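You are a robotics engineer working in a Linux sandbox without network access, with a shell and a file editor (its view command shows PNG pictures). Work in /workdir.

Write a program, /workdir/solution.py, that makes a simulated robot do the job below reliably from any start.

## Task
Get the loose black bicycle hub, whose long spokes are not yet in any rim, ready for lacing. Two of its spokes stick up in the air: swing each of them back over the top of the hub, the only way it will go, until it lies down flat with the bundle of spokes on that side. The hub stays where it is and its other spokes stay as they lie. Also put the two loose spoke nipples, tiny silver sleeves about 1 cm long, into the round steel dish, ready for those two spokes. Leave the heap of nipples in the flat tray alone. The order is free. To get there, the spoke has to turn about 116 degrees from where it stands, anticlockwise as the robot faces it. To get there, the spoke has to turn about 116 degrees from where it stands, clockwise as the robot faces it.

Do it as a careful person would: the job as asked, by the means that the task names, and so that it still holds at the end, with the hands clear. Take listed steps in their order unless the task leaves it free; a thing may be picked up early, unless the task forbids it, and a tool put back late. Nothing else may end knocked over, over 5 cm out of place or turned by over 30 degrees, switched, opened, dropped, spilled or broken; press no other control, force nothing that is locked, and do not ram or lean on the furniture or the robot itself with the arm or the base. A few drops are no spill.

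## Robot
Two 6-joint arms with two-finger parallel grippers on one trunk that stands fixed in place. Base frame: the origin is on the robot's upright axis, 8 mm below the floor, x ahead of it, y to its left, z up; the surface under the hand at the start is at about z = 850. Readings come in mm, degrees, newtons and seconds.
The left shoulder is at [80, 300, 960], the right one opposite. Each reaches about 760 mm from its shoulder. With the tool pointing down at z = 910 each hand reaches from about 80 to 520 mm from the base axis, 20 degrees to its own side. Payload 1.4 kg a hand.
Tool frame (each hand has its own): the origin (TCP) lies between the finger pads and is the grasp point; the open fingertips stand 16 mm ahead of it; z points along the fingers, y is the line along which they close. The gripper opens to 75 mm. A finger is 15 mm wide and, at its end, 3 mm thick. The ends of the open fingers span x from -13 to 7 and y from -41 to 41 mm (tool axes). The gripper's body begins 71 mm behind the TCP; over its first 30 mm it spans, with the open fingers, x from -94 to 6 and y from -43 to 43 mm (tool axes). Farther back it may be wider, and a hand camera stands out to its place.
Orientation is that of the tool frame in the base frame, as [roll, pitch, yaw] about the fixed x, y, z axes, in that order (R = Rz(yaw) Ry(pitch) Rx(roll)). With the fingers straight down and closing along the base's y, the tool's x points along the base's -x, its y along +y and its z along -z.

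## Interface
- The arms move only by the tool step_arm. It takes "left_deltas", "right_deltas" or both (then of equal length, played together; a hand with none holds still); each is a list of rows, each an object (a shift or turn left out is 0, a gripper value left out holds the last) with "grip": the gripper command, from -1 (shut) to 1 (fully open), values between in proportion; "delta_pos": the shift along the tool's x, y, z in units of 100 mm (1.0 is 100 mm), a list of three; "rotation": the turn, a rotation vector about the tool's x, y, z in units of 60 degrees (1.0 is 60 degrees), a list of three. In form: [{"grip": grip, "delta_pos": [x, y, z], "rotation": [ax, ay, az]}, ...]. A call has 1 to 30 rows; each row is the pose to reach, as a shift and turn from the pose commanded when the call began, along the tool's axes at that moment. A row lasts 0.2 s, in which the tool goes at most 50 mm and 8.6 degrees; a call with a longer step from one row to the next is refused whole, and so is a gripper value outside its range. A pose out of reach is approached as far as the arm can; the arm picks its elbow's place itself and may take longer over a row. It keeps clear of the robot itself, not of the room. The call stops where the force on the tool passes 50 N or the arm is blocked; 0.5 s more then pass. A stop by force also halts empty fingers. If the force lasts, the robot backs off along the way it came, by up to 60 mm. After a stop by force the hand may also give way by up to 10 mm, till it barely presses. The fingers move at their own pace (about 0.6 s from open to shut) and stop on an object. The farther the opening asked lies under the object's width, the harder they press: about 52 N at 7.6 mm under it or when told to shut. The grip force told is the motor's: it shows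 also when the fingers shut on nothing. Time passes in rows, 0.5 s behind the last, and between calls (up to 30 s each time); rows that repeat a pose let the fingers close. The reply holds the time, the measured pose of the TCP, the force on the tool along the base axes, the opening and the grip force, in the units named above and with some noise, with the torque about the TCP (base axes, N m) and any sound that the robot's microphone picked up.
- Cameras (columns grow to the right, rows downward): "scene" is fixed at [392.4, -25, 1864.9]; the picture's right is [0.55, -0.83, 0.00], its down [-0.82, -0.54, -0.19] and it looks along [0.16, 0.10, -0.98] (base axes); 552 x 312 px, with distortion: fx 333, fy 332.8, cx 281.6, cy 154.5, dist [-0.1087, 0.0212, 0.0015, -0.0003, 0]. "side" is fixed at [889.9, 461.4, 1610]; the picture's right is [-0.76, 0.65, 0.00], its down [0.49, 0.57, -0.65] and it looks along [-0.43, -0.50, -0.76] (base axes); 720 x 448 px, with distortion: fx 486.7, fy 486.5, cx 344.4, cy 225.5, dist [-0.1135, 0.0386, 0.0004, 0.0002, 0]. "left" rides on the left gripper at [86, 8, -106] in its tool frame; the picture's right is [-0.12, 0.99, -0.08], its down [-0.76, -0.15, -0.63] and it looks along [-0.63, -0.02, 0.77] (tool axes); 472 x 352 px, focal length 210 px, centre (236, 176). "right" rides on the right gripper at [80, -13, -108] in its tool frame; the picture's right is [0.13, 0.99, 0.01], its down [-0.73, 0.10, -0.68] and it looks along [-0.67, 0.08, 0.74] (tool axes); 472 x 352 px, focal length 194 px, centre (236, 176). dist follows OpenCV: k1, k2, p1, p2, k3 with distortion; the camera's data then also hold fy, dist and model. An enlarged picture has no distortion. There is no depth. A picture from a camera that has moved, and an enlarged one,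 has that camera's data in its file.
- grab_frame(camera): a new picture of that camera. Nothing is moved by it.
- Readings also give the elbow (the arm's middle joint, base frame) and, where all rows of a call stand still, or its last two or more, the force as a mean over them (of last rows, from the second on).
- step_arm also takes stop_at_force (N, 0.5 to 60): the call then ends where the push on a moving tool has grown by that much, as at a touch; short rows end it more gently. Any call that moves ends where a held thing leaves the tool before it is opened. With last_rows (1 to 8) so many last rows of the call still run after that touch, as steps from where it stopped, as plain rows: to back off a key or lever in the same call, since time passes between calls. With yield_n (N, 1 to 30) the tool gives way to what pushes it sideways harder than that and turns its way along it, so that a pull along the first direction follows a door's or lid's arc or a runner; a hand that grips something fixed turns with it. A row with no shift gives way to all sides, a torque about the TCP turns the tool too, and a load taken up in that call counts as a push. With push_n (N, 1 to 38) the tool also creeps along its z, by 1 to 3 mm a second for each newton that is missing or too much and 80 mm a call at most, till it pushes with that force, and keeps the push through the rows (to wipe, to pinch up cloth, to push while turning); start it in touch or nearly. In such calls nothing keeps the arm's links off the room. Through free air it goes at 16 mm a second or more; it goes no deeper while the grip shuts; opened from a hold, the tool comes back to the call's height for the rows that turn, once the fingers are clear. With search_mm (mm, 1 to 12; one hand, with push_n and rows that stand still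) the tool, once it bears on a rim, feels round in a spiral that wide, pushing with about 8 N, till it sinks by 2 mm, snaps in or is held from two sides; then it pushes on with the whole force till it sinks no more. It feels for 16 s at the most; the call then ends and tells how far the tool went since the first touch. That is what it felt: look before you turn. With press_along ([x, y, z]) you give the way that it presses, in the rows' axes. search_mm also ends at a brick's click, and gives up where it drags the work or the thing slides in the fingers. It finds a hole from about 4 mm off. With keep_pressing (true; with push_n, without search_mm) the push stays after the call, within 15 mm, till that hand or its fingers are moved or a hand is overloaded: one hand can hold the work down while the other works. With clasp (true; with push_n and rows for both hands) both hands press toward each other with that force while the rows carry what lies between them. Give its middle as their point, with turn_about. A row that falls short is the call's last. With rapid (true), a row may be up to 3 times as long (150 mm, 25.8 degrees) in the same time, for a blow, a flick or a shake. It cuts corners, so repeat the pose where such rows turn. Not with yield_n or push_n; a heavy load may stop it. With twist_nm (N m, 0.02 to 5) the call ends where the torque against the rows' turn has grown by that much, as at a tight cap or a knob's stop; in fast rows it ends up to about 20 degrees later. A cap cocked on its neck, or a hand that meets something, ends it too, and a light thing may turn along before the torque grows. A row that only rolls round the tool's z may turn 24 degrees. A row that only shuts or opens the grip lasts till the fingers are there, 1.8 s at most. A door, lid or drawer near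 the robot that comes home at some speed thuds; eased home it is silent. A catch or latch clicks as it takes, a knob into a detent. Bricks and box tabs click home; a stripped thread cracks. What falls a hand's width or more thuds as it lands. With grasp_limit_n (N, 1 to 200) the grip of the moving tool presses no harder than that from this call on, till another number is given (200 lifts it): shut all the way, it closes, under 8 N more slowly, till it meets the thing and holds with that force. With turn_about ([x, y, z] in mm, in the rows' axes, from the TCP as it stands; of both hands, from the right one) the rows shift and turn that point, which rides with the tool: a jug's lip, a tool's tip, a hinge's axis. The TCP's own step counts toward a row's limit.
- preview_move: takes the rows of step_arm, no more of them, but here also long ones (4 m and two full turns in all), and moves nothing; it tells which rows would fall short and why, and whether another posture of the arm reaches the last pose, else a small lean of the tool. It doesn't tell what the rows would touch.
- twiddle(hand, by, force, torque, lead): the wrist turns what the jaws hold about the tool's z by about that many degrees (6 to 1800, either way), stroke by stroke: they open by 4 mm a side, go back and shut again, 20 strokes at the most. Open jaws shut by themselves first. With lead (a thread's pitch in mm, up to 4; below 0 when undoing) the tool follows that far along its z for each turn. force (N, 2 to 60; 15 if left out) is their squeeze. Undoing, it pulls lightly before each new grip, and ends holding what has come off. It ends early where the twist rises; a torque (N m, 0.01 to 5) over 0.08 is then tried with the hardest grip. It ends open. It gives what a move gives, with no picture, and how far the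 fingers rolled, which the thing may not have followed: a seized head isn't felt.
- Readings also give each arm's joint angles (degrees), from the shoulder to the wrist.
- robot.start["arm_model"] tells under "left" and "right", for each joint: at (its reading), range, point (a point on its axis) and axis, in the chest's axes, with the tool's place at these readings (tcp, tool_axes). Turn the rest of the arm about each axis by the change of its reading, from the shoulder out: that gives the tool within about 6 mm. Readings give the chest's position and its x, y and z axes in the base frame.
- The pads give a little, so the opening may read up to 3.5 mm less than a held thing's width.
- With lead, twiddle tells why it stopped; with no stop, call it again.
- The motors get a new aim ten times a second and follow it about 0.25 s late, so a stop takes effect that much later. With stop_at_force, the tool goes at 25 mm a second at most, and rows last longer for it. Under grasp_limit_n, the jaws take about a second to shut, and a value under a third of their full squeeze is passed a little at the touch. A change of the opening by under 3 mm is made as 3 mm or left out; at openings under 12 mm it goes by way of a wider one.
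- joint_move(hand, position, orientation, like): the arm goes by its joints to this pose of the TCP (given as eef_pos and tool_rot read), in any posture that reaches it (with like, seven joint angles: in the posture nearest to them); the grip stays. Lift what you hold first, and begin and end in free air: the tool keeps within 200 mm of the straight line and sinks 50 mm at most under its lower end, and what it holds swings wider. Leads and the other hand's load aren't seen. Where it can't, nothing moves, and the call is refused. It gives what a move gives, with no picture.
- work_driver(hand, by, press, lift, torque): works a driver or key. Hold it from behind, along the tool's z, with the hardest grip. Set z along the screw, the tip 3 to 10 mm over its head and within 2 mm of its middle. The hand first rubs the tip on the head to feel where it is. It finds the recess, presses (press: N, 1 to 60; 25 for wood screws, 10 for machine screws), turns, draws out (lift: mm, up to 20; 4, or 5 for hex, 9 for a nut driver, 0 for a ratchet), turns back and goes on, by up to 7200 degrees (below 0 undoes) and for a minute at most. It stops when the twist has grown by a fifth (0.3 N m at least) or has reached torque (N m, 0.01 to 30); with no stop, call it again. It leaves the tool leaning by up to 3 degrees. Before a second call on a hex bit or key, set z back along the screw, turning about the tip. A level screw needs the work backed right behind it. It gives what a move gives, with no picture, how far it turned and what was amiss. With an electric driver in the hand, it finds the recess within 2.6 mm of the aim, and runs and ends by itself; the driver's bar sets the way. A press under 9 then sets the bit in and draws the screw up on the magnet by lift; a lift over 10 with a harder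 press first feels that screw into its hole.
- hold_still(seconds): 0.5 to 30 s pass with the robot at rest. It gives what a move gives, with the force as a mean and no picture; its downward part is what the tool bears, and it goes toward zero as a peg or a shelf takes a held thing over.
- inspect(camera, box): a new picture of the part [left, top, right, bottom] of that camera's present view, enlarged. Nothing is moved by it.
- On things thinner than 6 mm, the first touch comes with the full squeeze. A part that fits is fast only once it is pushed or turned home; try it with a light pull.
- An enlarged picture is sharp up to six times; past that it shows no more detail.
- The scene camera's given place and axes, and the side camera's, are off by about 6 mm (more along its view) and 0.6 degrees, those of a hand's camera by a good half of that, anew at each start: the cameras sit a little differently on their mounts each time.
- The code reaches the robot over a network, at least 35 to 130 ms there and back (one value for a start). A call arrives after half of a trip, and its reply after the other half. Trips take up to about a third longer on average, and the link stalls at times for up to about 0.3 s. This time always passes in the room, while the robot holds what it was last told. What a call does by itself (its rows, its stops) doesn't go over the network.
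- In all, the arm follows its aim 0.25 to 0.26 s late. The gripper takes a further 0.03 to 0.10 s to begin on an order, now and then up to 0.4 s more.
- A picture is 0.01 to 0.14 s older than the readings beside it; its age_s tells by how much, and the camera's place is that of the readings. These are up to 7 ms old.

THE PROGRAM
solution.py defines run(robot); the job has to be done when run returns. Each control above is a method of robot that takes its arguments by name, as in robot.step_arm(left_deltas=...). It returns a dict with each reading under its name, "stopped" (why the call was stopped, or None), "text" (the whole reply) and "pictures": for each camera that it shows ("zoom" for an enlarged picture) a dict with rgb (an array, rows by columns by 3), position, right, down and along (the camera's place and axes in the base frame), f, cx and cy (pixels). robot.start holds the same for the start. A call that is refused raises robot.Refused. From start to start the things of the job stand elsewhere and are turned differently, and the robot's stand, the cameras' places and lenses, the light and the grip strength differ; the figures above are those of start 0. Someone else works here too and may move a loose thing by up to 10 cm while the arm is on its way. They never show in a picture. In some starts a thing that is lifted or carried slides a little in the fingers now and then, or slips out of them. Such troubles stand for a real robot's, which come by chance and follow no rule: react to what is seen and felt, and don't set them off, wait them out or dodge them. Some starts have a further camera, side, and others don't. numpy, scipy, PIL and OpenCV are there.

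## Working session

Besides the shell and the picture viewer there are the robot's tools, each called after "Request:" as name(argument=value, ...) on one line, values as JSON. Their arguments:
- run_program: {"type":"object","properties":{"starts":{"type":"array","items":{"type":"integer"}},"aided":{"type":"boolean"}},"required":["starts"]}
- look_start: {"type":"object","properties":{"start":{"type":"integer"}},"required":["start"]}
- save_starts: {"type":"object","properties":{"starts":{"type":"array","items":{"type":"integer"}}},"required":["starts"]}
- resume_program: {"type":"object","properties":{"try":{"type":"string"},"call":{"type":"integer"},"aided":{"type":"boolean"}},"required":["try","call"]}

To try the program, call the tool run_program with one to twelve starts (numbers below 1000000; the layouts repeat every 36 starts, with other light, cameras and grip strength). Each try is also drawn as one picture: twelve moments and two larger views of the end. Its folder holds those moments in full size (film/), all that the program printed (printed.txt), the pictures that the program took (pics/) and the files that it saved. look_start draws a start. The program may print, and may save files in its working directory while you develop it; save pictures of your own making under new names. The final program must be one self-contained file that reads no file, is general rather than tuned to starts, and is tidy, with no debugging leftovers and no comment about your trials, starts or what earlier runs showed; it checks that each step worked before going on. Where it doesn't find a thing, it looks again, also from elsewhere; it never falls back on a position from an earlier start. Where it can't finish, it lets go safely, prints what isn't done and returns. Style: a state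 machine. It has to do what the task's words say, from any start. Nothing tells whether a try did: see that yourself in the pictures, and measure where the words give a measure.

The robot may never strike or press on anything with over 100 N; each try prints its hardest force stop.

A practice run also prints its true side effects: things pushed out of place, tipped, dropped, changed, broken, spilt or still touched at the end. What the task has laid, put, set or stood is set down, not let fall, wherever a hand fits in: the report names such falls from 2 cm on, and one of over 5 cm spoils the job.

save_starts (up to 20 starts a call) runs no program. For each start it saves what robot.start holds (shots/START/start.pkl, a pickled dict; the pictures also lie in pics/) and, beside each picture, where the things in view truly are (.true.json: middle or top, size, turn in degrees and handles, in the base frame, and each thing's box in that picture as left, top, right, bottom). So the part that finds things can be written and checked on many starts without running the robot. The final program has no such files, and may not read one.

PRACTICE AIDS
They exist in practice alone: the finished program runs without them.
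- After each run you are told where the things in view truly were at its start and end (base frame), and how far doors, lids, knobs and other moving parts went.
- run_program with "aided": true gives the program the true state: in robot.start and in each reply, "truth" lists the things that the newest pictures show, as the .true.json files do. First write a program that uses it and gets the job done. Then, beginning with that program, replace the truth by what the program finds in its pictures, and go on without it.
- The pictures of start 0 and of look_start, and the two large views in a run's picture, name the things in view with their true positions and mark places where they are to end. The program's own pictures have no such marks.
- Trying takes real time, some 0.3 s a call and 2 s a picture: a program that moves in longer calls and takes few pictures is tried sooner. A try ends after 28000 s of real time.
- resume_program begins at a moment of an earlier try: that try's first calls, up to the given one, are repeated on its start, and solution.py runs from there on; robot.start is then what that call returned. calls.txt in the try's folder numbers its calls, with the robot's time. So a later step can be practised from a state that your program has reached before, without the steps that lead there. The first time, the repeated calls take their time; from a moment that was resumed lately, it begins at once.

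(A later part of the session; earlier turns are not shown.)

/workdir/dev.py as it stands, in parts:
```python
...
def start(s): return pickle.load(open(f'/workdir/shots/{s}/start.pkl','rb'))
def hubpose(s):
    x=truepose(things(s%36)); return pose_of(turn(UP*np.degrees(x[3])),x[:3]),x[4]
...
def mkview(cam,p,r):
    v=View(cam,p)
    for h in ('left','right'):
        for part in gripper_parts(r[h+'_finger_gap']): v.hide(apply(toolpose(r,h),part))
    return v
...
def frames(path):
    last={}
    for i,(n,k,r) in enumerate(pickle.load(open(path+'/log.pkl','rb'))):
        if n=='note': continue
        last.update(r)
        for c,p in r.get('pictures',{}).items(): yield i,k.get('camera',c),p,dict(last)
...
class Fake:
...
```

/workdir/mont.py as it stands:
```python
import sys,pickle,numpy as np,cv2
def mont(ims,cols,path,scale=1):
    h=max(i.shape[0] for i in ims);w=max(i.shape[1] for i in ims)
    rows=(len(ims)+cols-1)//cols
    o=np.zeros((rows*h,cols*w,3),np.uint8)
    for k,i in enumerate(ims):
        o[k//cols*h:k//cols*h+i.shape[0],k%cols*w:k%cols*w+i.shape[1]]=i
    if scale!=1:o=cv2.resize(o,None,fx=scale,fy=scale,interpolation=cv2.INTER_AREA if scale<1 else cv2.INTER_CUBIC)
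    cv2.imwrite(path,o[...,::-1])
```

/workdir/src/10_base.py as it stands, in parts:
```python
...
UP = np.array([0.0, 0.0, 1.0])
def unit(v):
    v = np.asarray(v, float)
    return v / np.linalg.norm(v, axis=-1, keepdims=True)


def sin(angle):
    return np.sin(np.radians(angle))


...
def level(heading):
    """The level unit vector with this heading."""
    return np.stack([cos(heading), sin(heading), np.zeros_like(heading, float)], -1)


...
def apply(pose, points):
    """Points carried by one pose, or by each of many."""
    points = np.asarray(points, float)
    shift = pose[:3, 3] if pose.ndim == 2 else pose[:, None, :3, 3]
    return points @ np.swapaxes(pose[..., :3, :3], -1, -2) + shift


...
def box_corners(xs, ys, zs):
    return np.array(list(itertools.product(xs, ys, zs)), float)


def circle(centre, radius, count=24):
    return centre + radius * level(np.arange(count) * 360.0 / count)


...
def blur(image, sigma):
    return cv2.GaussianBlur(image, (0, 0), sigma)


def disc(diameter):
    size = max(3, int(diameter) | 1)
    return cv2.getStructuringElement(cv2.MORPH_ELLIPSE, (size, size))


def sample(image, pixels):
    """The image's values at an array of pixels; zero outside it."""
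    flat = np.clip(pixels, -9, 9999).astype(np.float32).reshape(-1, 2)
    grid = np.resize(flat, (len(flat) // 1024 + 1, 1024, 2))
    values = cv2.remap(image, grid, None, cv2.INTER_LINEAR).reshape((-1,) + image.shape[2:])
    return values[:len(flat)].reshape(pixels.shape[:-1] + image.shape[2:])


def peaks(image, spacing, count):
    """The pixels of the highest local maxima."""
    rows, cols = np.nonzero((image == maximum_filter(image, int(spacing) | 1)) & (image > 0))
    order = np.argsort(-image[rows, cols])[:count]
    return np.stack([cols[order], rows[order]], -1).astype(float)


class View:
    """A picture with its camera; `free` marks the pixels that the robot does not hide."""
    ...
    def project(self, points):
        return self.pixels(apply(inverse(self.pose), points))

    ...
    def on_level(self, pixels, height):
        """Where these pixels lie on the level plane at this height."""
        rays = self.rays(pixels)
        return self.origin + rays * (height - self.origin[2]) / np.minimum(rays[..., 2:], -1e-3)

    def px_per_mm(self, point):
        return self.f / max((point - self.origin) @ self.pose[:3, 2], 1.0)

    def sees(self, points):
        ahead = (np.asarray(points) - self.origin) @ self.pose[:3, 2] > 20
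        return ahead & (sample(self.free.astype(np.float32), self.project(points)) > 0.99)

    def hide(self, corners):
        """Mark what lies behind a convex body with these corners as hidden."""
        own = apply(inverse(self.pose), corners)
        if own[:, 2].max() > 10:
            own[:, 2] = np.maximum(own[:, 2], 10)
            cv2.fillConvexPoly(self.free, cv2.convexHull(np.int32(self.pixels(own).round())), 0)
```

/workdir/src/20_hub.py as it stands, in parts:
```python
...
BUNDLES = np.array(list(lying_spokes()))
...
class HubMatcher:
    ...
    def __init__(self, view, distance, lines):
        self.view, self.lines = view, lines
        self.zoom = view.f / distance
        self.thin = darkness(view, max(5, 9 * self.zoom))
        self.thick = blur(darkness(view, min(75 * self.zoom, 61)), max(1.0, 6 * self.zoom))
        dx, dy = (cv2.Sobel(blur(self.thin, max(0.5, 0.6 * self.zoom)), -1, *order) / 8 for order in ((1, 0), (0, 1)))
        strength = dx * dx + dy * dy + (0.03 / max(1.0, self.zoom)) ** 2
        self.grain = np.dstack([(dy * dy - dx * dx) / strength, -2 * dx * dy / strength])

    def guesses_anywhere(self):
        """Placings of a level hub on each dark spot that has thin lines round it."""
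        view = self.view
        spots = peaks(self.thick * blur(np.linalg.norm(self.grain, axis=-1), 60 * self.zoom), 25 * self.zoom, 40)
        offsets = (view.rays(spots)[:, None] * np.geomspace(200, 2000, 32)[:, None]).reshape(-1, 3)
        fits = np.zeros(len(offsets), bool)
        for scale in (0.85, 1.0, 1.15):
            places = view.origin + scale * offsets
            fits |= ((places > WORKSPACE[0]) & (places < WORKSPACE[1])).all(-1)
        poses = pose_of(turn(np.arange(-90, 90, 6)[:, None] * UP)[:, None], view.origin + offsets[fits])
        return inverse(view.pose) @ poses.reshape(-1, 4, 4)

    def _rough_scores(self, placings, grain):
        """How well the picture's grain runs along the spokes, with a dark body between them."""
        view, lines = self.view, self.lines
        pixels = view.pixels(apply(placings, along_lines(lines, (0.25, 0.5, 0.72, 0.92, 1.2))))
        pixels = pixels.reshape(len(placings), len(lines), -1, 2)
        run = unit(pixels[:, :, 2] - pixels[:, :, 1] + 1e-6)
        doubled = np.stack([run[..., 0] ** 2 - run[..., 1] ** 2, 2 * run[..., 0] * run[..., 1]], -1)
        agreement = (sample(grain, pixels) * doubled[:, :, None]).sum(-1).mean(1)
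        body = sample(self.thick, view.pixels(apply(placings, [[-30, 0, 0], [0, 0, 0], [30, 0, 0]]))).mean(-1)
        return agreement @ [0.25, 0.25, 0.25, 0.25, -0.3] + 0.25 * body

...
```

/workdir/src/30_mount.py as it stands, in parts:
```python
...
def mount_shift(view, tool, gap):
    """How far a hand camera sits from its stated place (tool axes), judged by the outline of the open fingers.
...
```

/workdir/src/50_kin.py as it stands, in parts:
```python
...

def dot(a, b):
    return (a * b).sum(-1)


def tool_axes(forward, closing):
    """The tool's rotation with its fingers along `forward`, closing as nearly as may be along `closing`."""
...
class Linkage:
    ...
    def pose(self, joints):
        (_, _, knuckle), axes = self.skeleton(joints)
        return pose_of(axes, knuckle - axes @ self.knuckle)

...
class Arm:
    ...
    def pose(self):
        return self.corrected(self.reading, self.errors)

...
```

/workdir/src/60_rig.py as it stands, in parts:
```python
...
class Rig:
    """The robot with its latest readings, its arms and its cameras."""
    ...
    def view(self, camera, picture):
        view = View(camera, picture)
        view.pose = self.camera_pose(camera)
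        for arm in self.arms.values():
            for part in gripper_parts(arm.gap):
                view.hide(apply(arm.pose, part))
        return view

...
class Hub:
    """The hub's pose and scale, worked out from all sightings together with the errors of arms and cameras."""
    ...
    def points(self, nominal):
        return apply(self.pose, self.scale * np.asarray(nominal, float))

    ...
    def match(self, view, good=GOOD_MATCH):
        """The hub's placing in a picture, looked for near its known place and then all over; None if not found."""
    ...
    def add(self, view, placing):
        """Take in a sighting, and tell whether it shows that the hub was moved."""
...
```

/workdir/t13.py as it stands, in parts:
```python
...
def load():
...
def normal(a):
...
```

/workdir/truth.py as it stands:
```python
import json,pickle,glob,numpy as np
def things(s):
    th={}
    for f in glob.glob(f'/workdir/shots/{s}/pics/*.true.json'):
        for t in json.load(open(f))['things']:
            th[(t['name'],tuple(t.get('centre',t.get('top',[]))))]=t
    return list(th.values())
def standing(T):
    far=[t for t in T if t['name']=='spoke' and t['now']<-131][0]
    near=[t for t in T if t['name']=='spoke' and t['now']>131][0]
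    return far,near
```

View /workdir/v/a.png

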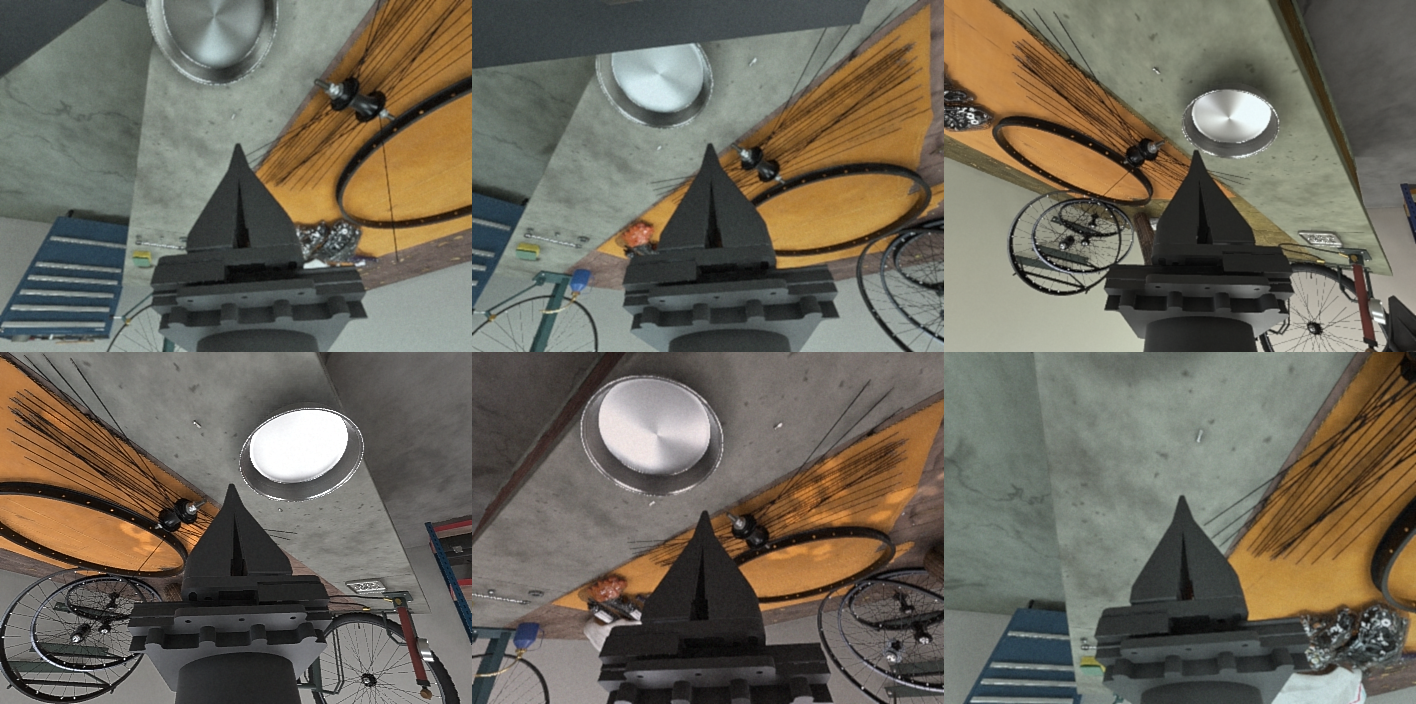

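```bash
cd /workdir && cat > src/35_dish.py <<'E'


# ---------------------------------------------------------------- finding the dish

DISH_SIZE, DISH_SIZE_DOUBT = np.array([77.0, 44.0]), np.array([5.0, 3.0])  # nominal radius and height
DISH_FLOOR = 0.82  # the floor's radius as a share of the rim's
GOOD_DISH = 0.45


class Dish:
    def __init__(self, centre, radius, height):
        self.centre, self.radius, self.height = centre, radius, height  # the centre is that of its floor

    def outline(self, margin):
        return np.vstack([circle(self.centre + z * UP, self.radius + margin) for z in (0, self.height)])

    def beyond_rim(self, points):
        return np.linalg.norm((points - self.centre)[..., :2], axis=-1) - self.radius


def find_dish(view, places, scale):
    """The dish near one of these places on the bench, told by the edges of its rim and floor; None if unseen."""
    zoom = view.px_per_mm(places.mean(0))
    grain = grain_of(blur(np.log(view.rgb.mean(-1) + 15.0), max(0.6, 0.7 * zoom)), 0.012 / max(1.0, zoom))
    grain *= cv2.erode(view.free, disc(5))[..., None]
    ring = circle(np.zeros(3), 1.0, 40)

    def scores(dishes, grain):
        centre, radius, height = dishes[:, None, :3], dishes[:, None, 3:4], dishes[:, None, 4:]
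        rim, floor = centre + radius * ring + height * UP, centre + DISH_FLOOR * radius * ring
        entry = floor + (view.origin - floor) * height / (view.origin - floor)[..., 2:]
        shown = np.linalg.norm((entry - centre)[..., :2], axis=-1) < radius[..., 0] - 3
        pixels = view.project(np.stack([rim, floor]))
        rim_fit, floor_fit = agreement(grain, pixels, np.roll(pixels, 1, -2) - np.roll(pixels, -1, -2))
        oddness = ((dishes[:, 3:] / scale - DISH_SIZE) / DISH_SIZE_DOUBT) ** 2
        return (rim_fit + floor_fit * shown).sum(-1) / (1 + shown).sum(-1) - 0.01 * oddness.sum(-1)

    rng, soft = np.random.default_rng(0), blur(grain, max(0.8, 3 * zoom))
    dishes = np.array([np.c_[places, np.tile(scale * (DISH_SIZE + [more, 0]), (len(places), 1))] for more in (-5, 0, 5)])
    rough, dishes = np.concatenate([scores(group, soft) for group in dishes]), np.vstack(dishes)
    found, best = None, GOOD_DISH
    for _ in range(6):
        dish = dishes[rough.argmax()]
        rough[np.linalg.norm(dishes - dish, axis=1) < 12] = -9
        for spread, image in ((1.5, soft), (1.0, soft), (0.8, grain), (0.5, grain), (0.3, grain), (0.15, grain)):
            trials = dish + rng.normal(size=(400, 5)) * spread * [3, 3, 0, 2, 3]
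            dish = trials[np.argsort(-scores(trials, image))[:5]].mean(0)
        score = scores(dish[None], grain)[0]
        if score > best:
            found, best = Dish(dish[:3], dish[3] + 2.0, dish[4] + 1.0), score
            found.score = score  # DEV
    return found
E
python3 - <<'E'
import re
p='/workdir/src/10_base.py'; s=open(p).read()
s=s.replace('''def peaks(image''','''def grain_of(image, faint):
    """The way that edges run at each pixel, as a vector of twice the angle; short where they are faint."""
    dx, dy = (cv2.Sobel(image, -1, *order) / 8 for order in ((1, 0), (0, 1)))
    return np.dstack([dy * dy - dx * dx, -2 * dx * dy]) / (dx * dx + dy * dy + np.float32(faint) ** 2)[..., None]


def agreement(grain, pixels, runs):
    """How well the grain at these pixels goes along these directions, from -1 to 1."""
    x, y = np.moveaxis(unit(runs + 1e-6), -1, 0)
    return dot(sample(grain, pixels), np.stack([x * x - y * y, 2 * x * y], -1))


def peaks(image''')
s=s.replace('''def sin(angle)''','''def dot(a, b):
    return (a * b).sum(-1)


def sin(angle)''',1)
open(p,'w').write(s)
p='/workdir/src/50_kin.py'; s=open(p).read()
s=s.replace('''def dot(a, b):
    return (a * b).sum(-1)


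''','')
open(p,'w').write(s)
p='/workdir/src/20_hub.py'; s=open(p).read()
a=s.index("        dx, dy = (cv2.Sobel(blur(self.thin"); b=s.index("\n    def guesses_anywhere")
s=s[:a]+"        self.grain = grain_of(blur(self.thin, max(0.5, 0.6 * self.zoom)), 0.03 / max(1.0, self.zoom))\n"+s[b:]
a=s.index("        run = unit(pixels[:, :, 2]"); b=s.index("        body = sample(self.thick")
s=s[:a]+"        fits = agreement(grain, pixels, pixels[:, :, 2:3] - pixels[:, :, 1:2]).mean(1)\n"+s[b:]
s=s.replace("return agreement @ [0.25","return fits @ [0.25")
open(p,'w').write(s)
E
cat > t15.py <<'E'
import dev
from dev import *
dev.GOOD_DISH=-1; dev.DISH_FLOOR=float(sys.argv[1])
A=[]
def one(v,s,tag):
    H,k=hubpose(s); d=[t for t in things(s) if 'dish' in t['name']][0]
    pl=apply(H,k*box_corners(np.arange(-400,-80,6),np.arange(-260,290,6),(-33.2,)))
    t0=time.time(); D=find_dish(v,pl,k); dt=time.time()-t0; sc=D.score
    e=D.centre[:2]-d['centre'][:2]
    v.hide(np.r_[circle(np.array(d['centre'])+25*UP,100),circle(np.array(d['centre'])-22*UP,90)]); sc2=find_dish(v,pl,k).score if len(sys.argv)>2 else 0
    A.append([sc,sc2,np.linalg.norm(e),D.radius-d['size'][0]/2,D.height-d['size'][2],dt])
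    if (sc<.45 or A[-1][2]>20 or sc2>.4) and len(sys.argv)>2: print(s,tag,'%.2f %.2f'%(sc,sc2),e,A[-1][3])
for s in range(0,36,1 if len(sys.argv)>2 else 3):
    st=start(s)
    for c in('scene','side'): one(mkview(c,st['pictures'][c],st),s,c)
print(np.percentile(A,[0,10,50,90,100],axis=0).T.round(2).tolist())
E
for f in 0.78 0.82 0.85 0.88; do python3 t15.py $f; done
```

```text
[[0.52, 0.58, 0.64, 0.77, 0.87], [0.0, 0.0, 0.0, 0.0, 0.0], [4.33, 5.58, 9.83, 52.78, 115.88], [-14.13, -5.97, 0.62, 4.39, 7.32], [-5.54, -2.61, -0.68, 3.4, 5.24], [0.33, 0.34, 0.35, 0.41, 0.44]]
[[0.54, 0.59, 0.68, 0.77, 0.87], [0.0, 0.0, 0.0, 0.0, 0.0], [3.17, 4.56, 9.25, 48.16, 193.28], [-17.26, -4.15, 1.42, 4.14, 5.08], [-6.6, -4.83, -1.04, 3.12, 5.4], [0.32, 0.33, 0.34, 0.35, 0.37]]
[[0.54, 0.6, 0.68, 0.79, 0.87], [0.0, 0.0, 0.0, 0.0, 0.0], [4.03, 4.54, 11.03, 43.21, 192.65], [-17.32, -4.8, 0.96, 4.3, 4.94], [-7.66, -3.51, -1.35, 3.53, 4.62], [0.32, 0.33, 0.34, 0.35, 0.37]]
[[0.56, 0.6, 0.67, 0.79, 0.87], [0.0, 0.0, 0.0, 0.0, 0.0], [3.05, 5.11, 10.17, 19.85, 193.98], [-17.26, -4.44, 0.55, 5.02, 5.97], [-7.38, -4.65, -1.0, 4.07, 6.3], [0.34, 0.34, 0.36, 0.38, 0.39]]
```

```bash
cd /workdir && cat > t15.py <<'E'
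import dev
from dev import *
dev.GOOD_DISH=-1; dev.DISH_FLOOR=float(sys.argv[1])
A=[];ims=[]
def drawdish(v,D,z=4,half=60):
    im=cv2.resize(np.uint8(v.rgb*(0.6+0.4*v.free[...,None])),None,fx=z,fy=z,interpolation=cv2.INTER_CUBIC)
    for u in v.project(circle(D.centre+D.height*UP,D.radius)): cv2.circle(im,tuple(np.int32((u+.5)*z)),1,(255,0,0),-1)
    for u in v.project(circle(D.centre,(D.radius-2)*dev.DISH_FLOOR)): cv2.circle(im,tuple(np.int32((u+.5)*z)),1,(0,255,0),-1)
    return cv2.getRectSubPix(im,(2*half*z,2*half*z),tuple(map(float,np.clip(v.project(D.centre),0,v.size-1)*z)))
def one(v,s,tag):
    H,k=hubpose(s); d=[t for t in things(s) if 'dish' in t['name']][0]
    pl=apply(H,k*box_corners(np.arange(-400,-80,6),np.arange(-260,290,6),(-33.2,)))
    t0=time.time(); D=find_dish(v,pl,k); dt=time.time()-t0; sc=D.score
    e=D.centre[:2]-d['centre'][:2]
    if np.linalg.norm(e)>22 or sc<.35: ims.append(drawdish(v,D,3)); print(s,tag,'%.2f'%sc,e)
    v.hide(np.r_[circle(np.array(d['centre'])+25*UP,100),circle(np.array(d['centre'])-22*UP,90)]); sc2=find_dish(v,pl,k).score if len(sys.argv)>2 else 0
    A.append([sc,sc2,np.linalg.norm(e),D.radius-d['size'][0]/2,D.height-d['size'][2],dt])
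if __name__=='__main__':
  for s in range(0,36):
    st=start(s)
    for c in('scene','side'): one(mkview(c,st['pictures'][c],st),s,c)
  print(np.percentile(A,[0,10,50,90,100],axis=0).T.round(2).tolist())
  if ims: mont(ims[:12],4,'v/a.png')
E
python3 t15.py 0.85 1
```

```text
5 scene 0.71 [ 101.3 -108.4]
7 scene 0.59 [-21.   27.7]
9 scene 0.63 [80.8 82.1]
13 scene 0.65 [ 26.9 -80.9]
24 side 0.54 [35.4 39.3]
25 scene 0.56 [-22.8  -8.1]
28 side 0.66 [23.5 26.6]
30 side 0.61 [-85.3 172.8]
[[0.39, 0.58, 0.68, 0.78, 0.87], [0.23, 0.27, 0.33, 0.46, 0.61], [0.73, 3.67, 9.81, 23.92, 192.65], [-17.32, -4.19, 0.66, 4.19, 7.49], [-7.66, -3.5, 0.12, 4.58, 6.94], [0.31, 0.33, 0.35, 0.37, 0.4]]
```

View /workdir/v/a.png

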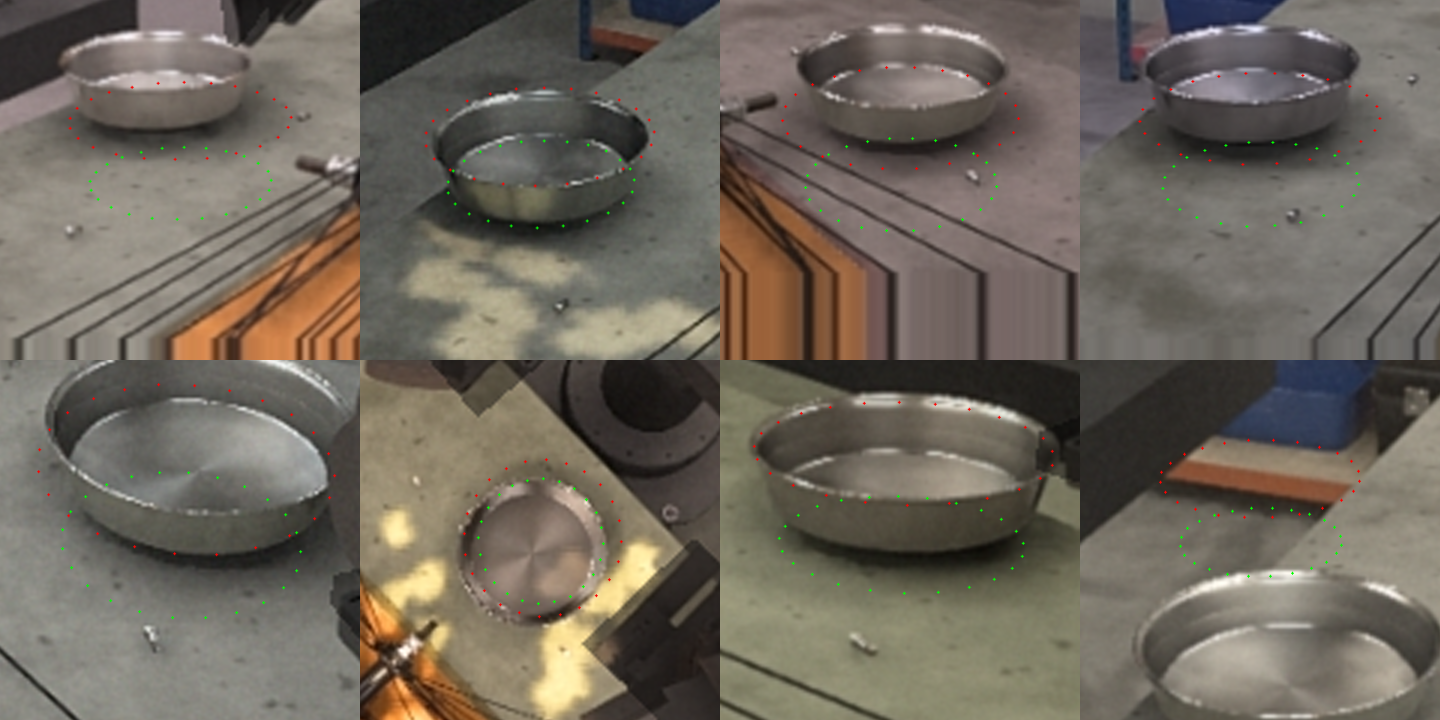

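```bash
cd /workdir && cat >> src/10_base.py <<'E'

    def from_above(self, points, mm):
        """The picture as this camera would show it facing straight down, `mm` to a pixel at the points' level."""
        low, high = points.min(0) - self.origin, points.max(0) - self.origin
        width, height = ((high - low)[:2] / mm).astype(int)
        top = View(self.camera, dict(rgb=np.zeros((height, width, 3)), position=self.origin, right=[1, 0, 0],
                                     down=[0, -1, 0], along=-UP, f=-low[2] / mm, cx=-low[0] / mm, cy=high[1] / mm))
        places = top.on_level(np.dstack(np.meshgrid(range(width), range(height))), points[:, 2].min())
        top.rgb = sample(blur(self.rgb, max(0.3, 0.35 * mm * self.px_per_mm(points.mean(0)))), self.project(places))
        top.free = np.uint8(self.sees(places))
        return top
E
python3 - <<'E'
p='/workdir/src/35_dish.py'; s=open(p).read()
a=s.index("    zoom = view.px_per_mm"); b=s.index("    ring = circle")
s=s[:a]+'''    view = view.from_above(np.r_[places - [130, 130, 0], places + [130, 130, 0]], 2.0)
    light = np.log(view.rgb.mean(-1) + 15.0)
    grain = grain_of(blur(light, 0.6) - blur(light, HP), FAINT) * cv2.erode(view.free, disc(9))[..., None]
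'''+s[b:]
s=s.replace("radius[..., 0] - 3\n","radius[..., 0] - 3\n        shown |= dot(entry - centre, ring) > radius[..., 0] + 3\n")
s=s.replace("blur(grain, max(0.8, 3 * zoom))","blur(grain, 1.5)")
open(p,'w').write(s)
p='/workdir/t15.py'; s=open(p).read()
s=s.replace("A=[];","dev.HP=float(sys.argv[2]); dev.FAINT=float(sys.argv[3]);A=[];")
open(p,'w').write(s)
E
(python3 t15.py 0.85 1.5 0.006 > o1.txt & python3 t15.py 0.85 2.5 0.015 >o2.txt; wait; cat o1.txt o2.txt)
```

```text
5 scene 0.30 [-2.9 22.1]
7 scene 0.44 [-24.   29.2]
9 side 0.51 [ 11.  -23.5]
11 side 0.48 [-17.   17.3]
13 scene 0.44 [-26.5  26.2]
15 side 0.52 [-19.3 -15.3]
23 side 0.54 [ -8.  -24.4]
28 scene 0.37 [  8.2 -24.3]
32 scene 0.60 [21.9  3.5]
35 side 0.49 [-22.3  11.5]
[[0.3, 0.46, 0.58, 0.68, 0.74], [0.18, 0.21, 0.26, 0.32, 0.49], [0.4, 4.26, 10.53, 24.07, 37.82], [-6.44, -3.74, -0.13, 3.02, 6.33], [-8.83, -6.96, -2.59, 3.43, 5.34], [0.32, 0.33, 0.34, 0.38, 0.4]]
5 scene 0.32 [-2.8 21.9]
7 scene 0.46 [-23.1  34.4]
9 side 0.52 [ 10.8 -22.7]
11 side 0.50 [-19.3  18. ]
13 scene 0.47 [-24.8  21.6]
15 side 0.53 [-18.5 -15.1]
23 side 0.55 [ -8.5 -25.4]
28 scene 0.37 [-25.3   9.2]
31 side 0.61 [-20.  -14.7]
32 scene 0.62 [22.9  2.8]
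35 side 0.48 [-22.9  11.2]
[[0.32, 0.48, 0.58, 0.66, 0.72], [0.16, 0.19, 0.24, 0.33, 0.48], [0.24, 4.39, 10.16, 24.7, 41.43], [-7.18, -3.04, 0.28, 3.14, 6.4], [-10.36, -7.52, -3.1, 2.81, 5.1], [0.32, 0.33, 0.34, 0.36, 0.41]]
```

```bash
cd /workdir && cat > t19.py <<'E'
from dev import *
# replay the sightings of runs and keep all views under the final calibration
for run in sorted(glob.glob(sys.argv[1])):
    s=int(run.split('start')[1]); H,k=hubpose(s); L=pickle.load(open(run+'/log.pkl','rb'))
    rig=Rig(Fake(L[0][2])); hub=Hub(rig); hub.raised={}; out={}
    for a in rig.arms.values(): a.mount=mount_shift(rig.lenses[a.name],a.reading,a.gap)[0]
    for i,c,p,r in frames(run):
        if i<2: continue
        rig.readings=r; v=rig.view(c,p)
        if c in rig.fixed and hub.pose is not None and np.mean(np.abs(v.project(hub.points(BUNDLES[:,1]))/v.size-.5).max(1)<.5)<.8 and i>4: continue
        if c not in rig.fixed and (p['f']>260 or not v.sees(H[:3,3]) or np.linalg.norm(v.origin-H[:3,3])<320 or v.pose[2,2]<-.6): continue
        pl=hub.match(v)
        if pl is not None: hub.add(v,pl); out[i]=pl
    V=[]
    for i,c,p,r in frames(run):
        if i: rig.readings=r; V.append((i,rig.view(c,p).__dict__,out.get(i)))
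    print(run,hub.pose[:3,3]-H[:3,3],'%.3f'%(hub.scale-k),[(i,v['camera']) for i,v,pl in V if pl is not None])
    pickle.dump((hub.pose,hub.scale,V),open(run+'/sights.pkl','wb'))
E
python3 t19.py 'runs/007*'
cat >> dev.py <<'E'
def VW(d): v=View.__new__(View); v.__dict__=d; return v
def sights(run):
    H,k,V=pickle.load(open(run+'/sights.pkl','rb')); return H,k,[(i,VW(v),pl) for i,v,pl in V]
def drawdish(v,D,size=360):
    z=size/2.6/(D.radius*v.px_per_mm(D.centre)); c=v.project(D.centre+20*UP)
    M=np.array([[z,0,size/2-z*c[0]],[0,z,size/2-z*c[1]]])
    im=cv2.warpAffine(np.uint8(v.rgb*(0.6+0.4*v.free[...,None])),M,(size,size),flags=cv2.INTER_CUBIC)
    for u in v.project(circle(D.centre+D.height*UP,D.radius)): cv2.circle(im,tuple(np.int32(np.round((u-c)*z+size/2))),1,(255,0,0),-1)
    for u in v.project(circle(D.centre,(D.radius-2)*DISH_FLOOR)): cv2.circle(im,tuple(np.int32(np.round((u-c)*z+size/2))),1,(0,255,0),-1)
    return im
E
cat > t23.py <<'E'
import dev
from dev import *
dev.GOOD_DISH=-1; dev.HP=1.5; dev.FAINT=0.008
for fl in eval(sys.argv[1]):
  dev.DISH_FLOOR=fl; A=[]; ims=[]
  for run in sorted(glob.glob('runs/007*')):
    s=int(run.split('start')[1]); H,k,V=sights(run); d=[t for t in things(s) if 'dish' in t['name']][0]; Ht,kt=hubpose(s)
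    pl=apply(H,k*box_corners(np.arange(-400,-80,6),np.arange(-260,290,6),(-33.2,)))
    for i,v,_ in V:
        if v.sees(circle(np.array(d['centre']),80)).mean()<.8: continue
        D=find_dish(v,pl,k); A.append([D.score,*(D.centre-d['centre']-H[:3,3]+Ht[:3,3])[:2],D.radius-d['size'][0]/2,D.height-d['size'][2]]); ims.append(drawdish(v,D))
        if len(sys.argv)>2: print(s,i,v.camera,'%.2f'%D.score,np.array(A[-1][1:]))
  print(fl,len(A),np.mean(A,0).round(2).tolist(),np.std(A,0).round(2).tolist())
mont(ims[::max(1,len(ims)//12)][:12],4,'v/a.png')
E
python3 t23.py '[.8,.82,.84,.86,.88]'
```

```text
runs/007_start17 [ 1.6  4.8 -4.2] 0.002 [(2, 'scene'), (3, 'side'), (11, 'left'), (13, 'left'), (15, 'left'), (18, 'scene'), (19, 'side'), (36, 'left'), (38, 'left'), (40, 'left'), (44, 'scene'), (45, 'side'), (63, 'left'), (65, 'left'), (67, 'left'), (69, 'scene'), (70, 'side')]
runs/007_start3 [-1.1 -0.8  2.9] -0.016 [(2, 'scene'), (3, 'side'), (12, 'right'), (14, 'right'), (16, 'right'), (19, 'scene'), (20, 'side'), (35, 'right')]
runs/007_start31 [ 2.4  0.9 -1.5] -0.003 [(2, 'scene'), (3, 'side'), (12, 'right'), (14, 'right'), (16, 'right'), (19, 'scene'), (35, 'right'), (40, 'left'), (42, 'left'), (44, 'left'), (47, 'scene'), (62, 'left'), (65, 'left'), (67, 'left'), (69, 'left'), (72, 'scene')]
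0.8 30 [0.6, -0.94, 2.73, 1.83, -3.5] [0.08, 7.06, 5.41, 2.6, 2.27]
0.82 30 [0.62, -1.53, 2.33, 1.22, -3.44] [0.08, 8.05, 5.67, 2.78, 2.68]
0.84 30 [0.63, -2.68, 1.73, 0.72, -4.33] [0.08, 8.28, 5.88, 2.84, 3.18]
0.86 30 [0.64, -2.4, 1.32, -0.16, -4.06] [0.08, 8.22, 5.38, 2.87, 3.56]
0.88 30 [0.64, -2.49, 1.16, -0.16, -4.1] [0.08, 7.42, 4.83, 2.55, 2.77]
```

```bash
cd /workdir && sed -i 's/^DISH_FLOOR = 0.82/DISH_FLOOR = 0.86/' src/35_dish.py && python3 t23.py '[.86]' 1
```

```text
17 1 scene 0.69 [-2.7  1.7 -3.1 -1.4]
17 3 side 0.64 [-16.7   3.7   1.3  -5.6]
17 8 scene 0.71 [-0.6  1.1 -1.7 -3.5]
17 9 side 0.66 [-12.3   2.9   3.4  -3.8]
17 19 side 0.62 [-12.6   1.6   2.4  -4.6]
17 45 side 0.57 [-17.9   2.2   3.   -7.9]
17 57 left 0.73 [-4.1 -7.4  0.8 -5.6]
17 60 left 0.51 [12.7 -3.7 -4.7 -2.9]
17 70 side 0.65 [-17.5   2.    2.3  -8. ]
3 1 scene 0.53 [ 9.3 -1.4 -3.2 -3.1]
3 2 scene 0.66 [ 4.8 -2.8  0.6 -0.7]
3 3 side 0.76 [ 5.7  2.9 -5.2 -2. ]
3 8 scene 0.65 [ 8.6 -0.8 -3.3  1.1]
3 9 side 0.76 [ 5.6  3.1 -5.2 -2.1]
3 20 side 0.62 [ 8.7  3.8 -4.  -3.4]
3 32 right 0.55 [ 0.4 10.9  2.6 -7.6]
3 35 right 0.60 [  3.9   8.2  -2.2 -12. ]
31 1 scene 0.49 [ 4.4  5.  -3.4  0.1]
31 2 scene 0.63 [-1.7 -2.7  5.5  1.3]
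31 3 side 0.71 [-9.4 -5.8 -0.6 -8.9]
31 8 scene 0.62 [ 0.7  3.3 -0.6 -1.8]
31 9 side 0.72 [-9.5 -6.1 -0.4 -9. ]
31 19 scene 0.42 [-1.   3.8 -1.1  1.1]
31 32 right 0.55 [-7.3 16.8  3.9 -7.5]
31 35 right 0.72 [-2.6 10.7  1.4 -6.3]
31 47 scene 0.71 [ 1.1 -0.3  2.6  0.3]
31 48 side 0.60 [-9.8 -4.5  0.8 -7.3]
31 62 left 0.65 [-4.  -2.1  1.2 -1.7]
31 72 scene 0.66 [ 1.2 -0.5  2.6 -0.4]
31 73 side 0.70 [-9.1 -6.  -0.6 -8.8]
0.86 30 [0.64, -2.4, 1.32, -0.16, -4.06] [0.08, 8.22, 5.38, 2.87, 3.56]
```

View /workdir/v/a.png

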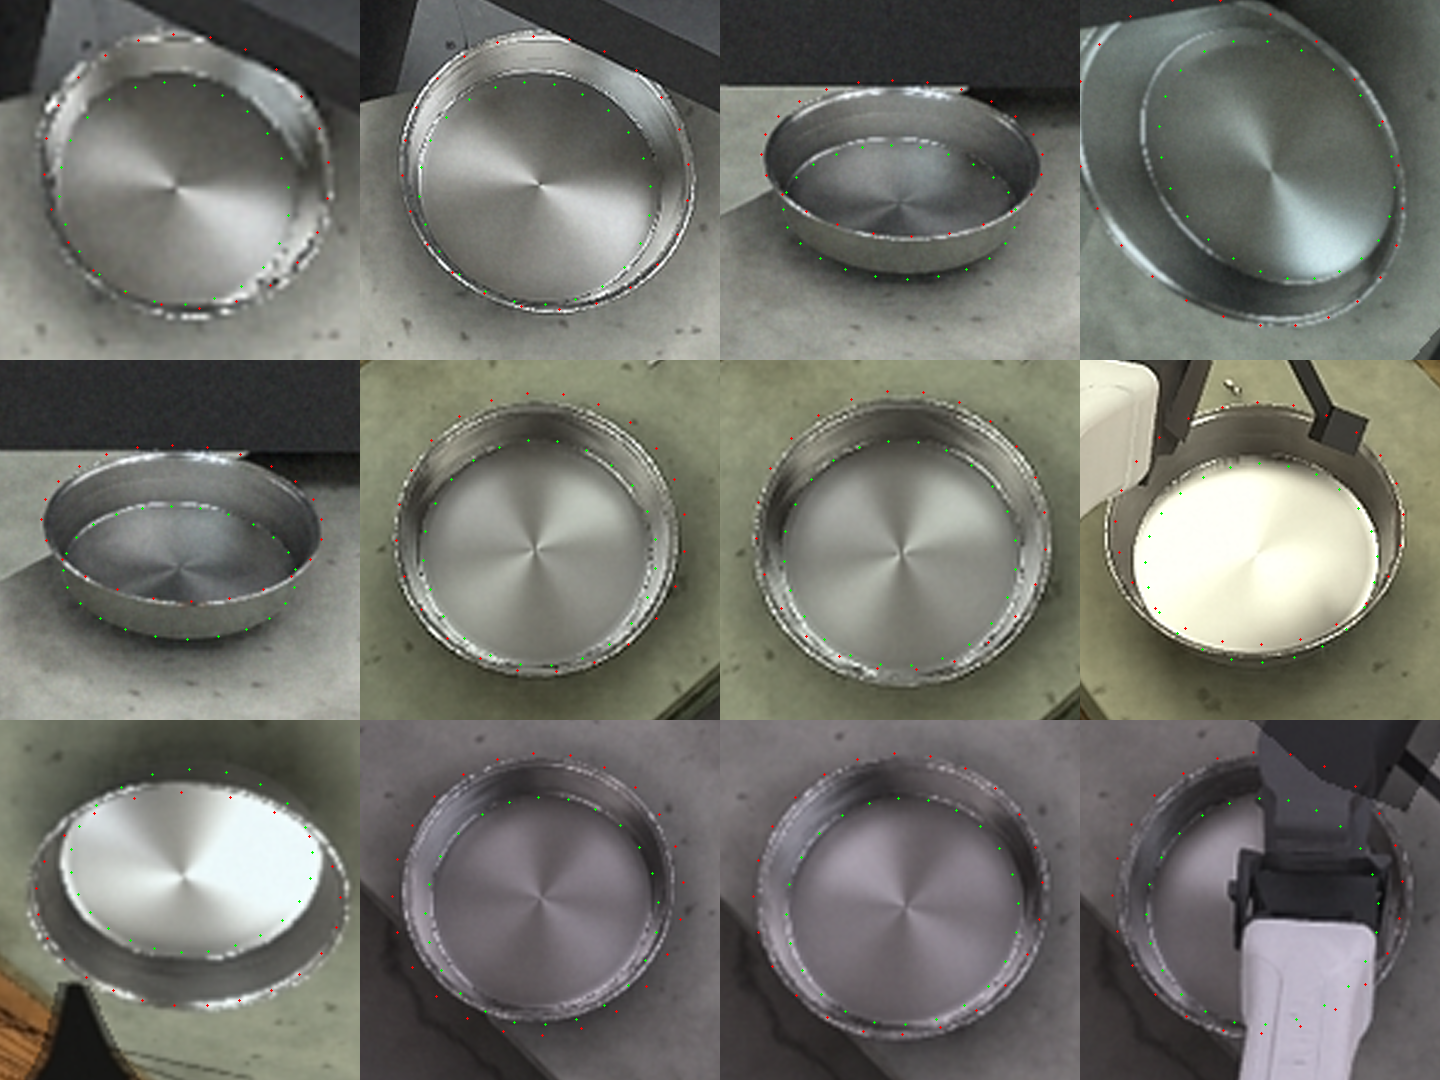

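```bash
cd /workdir && python3 - <<'E'
p='/workdir/src/35_dish.py'; s=open(p).read()
a=s.index("    light = np.log"); b=s.index("    dishes = np.array")
s=s[:a]+'''    light = np.log(view.rgb.mean(-1) + 15.0)
    detail = blur(light, 0.6) - blur(light, 1.5)
    marks = np.dstack([grain_of(detail, 0.008), np.tanh(detail / 0.04)]) * cv2.erode(view.free, disc(9))[..., None]
    ring = circle(np.zeros(3), 1.0, 60)

    def scores(dishes, marks):
        centre, radius, height = dishes[:, None, :3], dishes[:, None, 3:4], dishes[:, None, 4:]
        rim, floor = centre + radius * ring + height * UP, centre + DISH_FLOOR * radius * ring + FH * UP
        entry = floor + (view.origin - floor) * (height - FH) / (view.origin - floor)[..., 2:] - centre
        inside = np.linalg.norm(entry[..., :2], axis=-1) < radius[..., 0] - 2
        shown = inside | (dot(entry, ring) > radius[..., 0] + 2)
        pixels = view.project(np.stack([rim, floor]))
        fit = agreement(marks[..., :2], pixels, np.roll(pixels, 1, -2) - np.roll(pixels, -1, -2))
        gleam = sample(marks[..., 2], pixels)
        oddness = ((dishes[:, 3:] / scale - DISH_SIZE) / DISH_SIZE_DOUBT) ** 2
        return ((fit[0] + gleam[0] + fit[1] * shown + gleam[1] * inside).sum(-1) / (2.0 + shown + inside).sum(-1)
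                - 0.01 * oddness.sum(-1))

    rng, soft = np.random.default_rng(0), blur(marks, 1.5)
'''+s[b:]
s=s.replace("(0.8, grain), (0.5, grain), (0.3, grain), (0.15, grain)","(0.8, marks), (0.5, marks), (0.3, marks), (0.15, marks)").replace("dish[None], grain","dish[None], marks")
open(p,'w').write(s)
E
sed -i 's/^for fl in eval/for fl,dev.FH in eval/; s/print(fl,len/print(fl,dev.FH,len/' t23.py
(python3 t23.py '[(f,h) for f in (.84,.87) for h in (2,5,8)]' > o1.txt & python3 t23.py '[(f,h) for f in (.855,.89) for h in (2,5,8)]' > o2.txt; wait; cat o1.txt o2.txt)
```

```text
0.84 2 30 [0.46, -1.87, 1.8, 0.34, -3.56] [0.09, 6.22, 4.65, 2.76, 2.59]
0.84 5 30 [0.47, -1.96, 0.88, 0.26, -3.34] [0.09, 5.47, 4.41, 2.15, 3.06]
0.84 8 30 [0.5, -1.25, 0.55, 0.5, -3.16] [0.1, 4.64, 3.64, 2.19, 2.18]
0.87 2 30 [0.46, -1.33, 1.27, -0.43, -3.78] [0.08, 6.38, 4.79, 2.6, 2.88]
0.87 5 30 [0.48, -2.05, 0.43, -0.83, -3.36] [0.1, 5.51, 4.23, 2.78, 2.59]
0.87 8 30 [0.49, -1.04, 0.42, -0.88, -2.27] [0.1, 4.22, 2.97, 2.12, 1.87]
0.855 2 30 [0.46, -1.63, 1.43, -0.15, -3.61] [0.09, 6.02, 4.81, 2.74, 2.95]
0.855 5 30 [0.48, -1.83, 0.87, -0.32, -3.23] [0.09, 5.61, 4.09, 2.38, 2.65]
0.855 8 30 [0.49, -1.55, 0.29, -0.31, -3.08] [0.11, 4.77, 3.42, 2.14, 2.27]
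0.89 2 30 [0.46, -1.57, 1.03, -0.91, -3.8] [0.08, 6.13, 5.13, 2.76, 2.7]
0.89 5 30 [0.48, -1.64, 0.86, -1.36, -2.78] [0.09, 4.97, 3.89, 2.67, 2.31]
0.89 8 30 [0.49, -1.42, 0.79, -2.01, -2.2] [0.1, 4.18, 2.84, 2.23, 2.0]
```

```bash
cd /workdir && (python3 t23.py '[(f,h) for f in (.85,.87) for h in (9.5,11,13)]' > o1.txt & python3 t23.py '[(f,h) for f in (.86,) for h in (9.5,11,13,15)]' > o2.txt; wait; cat o1.txt o2.txt); python3 t23.py '[(.86,10.5)]' 1
```

```text
0.85 9.5 30 [0.5, -1.02, 0.11, -0.16, -2.58] [0.11, 4.22, 3.03, 2.0, 2.03]
0.85 11 30 [0.51, -0.74, 0.09, -0.34, -1.96] [0.11, 3.74, 2.45, 1.98, 1.95]
0.85 13 30 [0.51, -0.11, 0.33, -0.53, -1.21] [0.12, 3.47, 1.9, 2.12, 2.0]
0.87 9.5 30 [0.5, -0.69, 0.41, -1.21, -1.66] [0.11, 3.84, 2.5, 2.01, 1.62]
0.87 11 30 [0.5, -0.32, 0.5, -1.62, -1.55] [0.11, 3.84, 2.44, 1.62, 1.48]
0.87 13 30 [0.5, 0.19, 0.21, -1.8, -0.62] [0.11, 3.57, 1.94, 1.95, 1.34]
0.86 9.5 30 [0.5, -1.14, 0.22, -0.83, -2.03] [0.11, 4.18, 2.82, 2.07, 2.06]
0.86 11 30 [0.5, -0.64, 0.27, -0.99, -1.58] [0.11, 3.86, 2.45, 2.0, 2.14]
0.86 13 30 [0.5, -0.09, 0.35, -1.32, -0.89] [0.12, 3.74, 2.23, 2.01, 1.86]
0.86 15 30 [0.5, 0.26, 0.02, -1.64, -0.64] [0.12, 3.76, 2.08, 2.08, 2.21]
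17 1 scene 0.39 [-5.5 -0.4 -2.2 -1. ]
17 3 side 0.51 [-2.7 -0.7  2.1  0.2]
17 8 scene 0.37 [-5.4  0.1 -2.7 -0.3]
17 9 side 0.56 [-3.3  0.4  2.5  0.5]
17 19 side 0.50 [-3.  -0.4  2.2 -0. ]
17 45 side 0.47 [-2.1 -0.2  2.2  1. ]
17 57 left 0.55 [-7.5 -4.9  1.3 -2.7]
17 60 left 0.41 [-0.9 -4.3 -1.3  1.6]
17 70 side 0.50 [-3.1  0.8  1.9 -1.4]
3 1 scene 0.35 [ 7.1 -1.1 -2.3 -0.2]
3 2 scene 0.40 [ 5.   1.8  0.5 -1. ]
3 3 side 0.63 [ 4.2  1.6 -5.  -1.4]
3 8 scene 0.38 [ 6.9  1.6 -1.4  0.5]
3 9 side 0.62 [ 5.4  3.7 -4.4 -4.6]
3 20 side 0.49 [ 4.   0.5 -5.5 -1. ]
3 32 right 0.60 [-0.4  1.1 -2.3 -3.3]
3 35 right 0.54 [-1.7  0.1 -2.3 -5.2]
31 1 scene 0.36 [ 0.9  2.3 -1.9 -0.8]
31 2 scene 0.41 [ 0.9  2.  -0.3 -1.1]
31 3 side 0.68 [-2.9 -2.2 -1.8 -5.3]
31 8 scene 0.42 [ 0.7  1.7 -0.5 -0.8]
31 9 side 0.69 [-3.6 -2.6 -1.7 -5.6]
31 19 scene 0.23 [ 0.9 -1.5  1.3  1.4]
31 32 right 0.55 [-7.9  6.8  0.2 -1.2]
31 35 right 0.65 [-5.8  4.6 -1.6 -1.7]
31 47 scene 0.53 [ 0.9  1.5 -0.1 -3. ]
31 48 side 0.55 [-2.6 -2.  -1.7 -5.3]
31 62 left 0.59 [-0.6 -4.1 -2.5 -2.3]
31 72 scene 0.40 [ 0.7  2.1 -0.6 -0.2]
31 73 side 0.67 [-3.4 -2.5 -1.6 -6. ]
0.86 10.5 30 [0.5, -0.83, 0.19, -0.98, -1.68] [0.11, 3.95, 2.54, 2.08, 2.16]
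```

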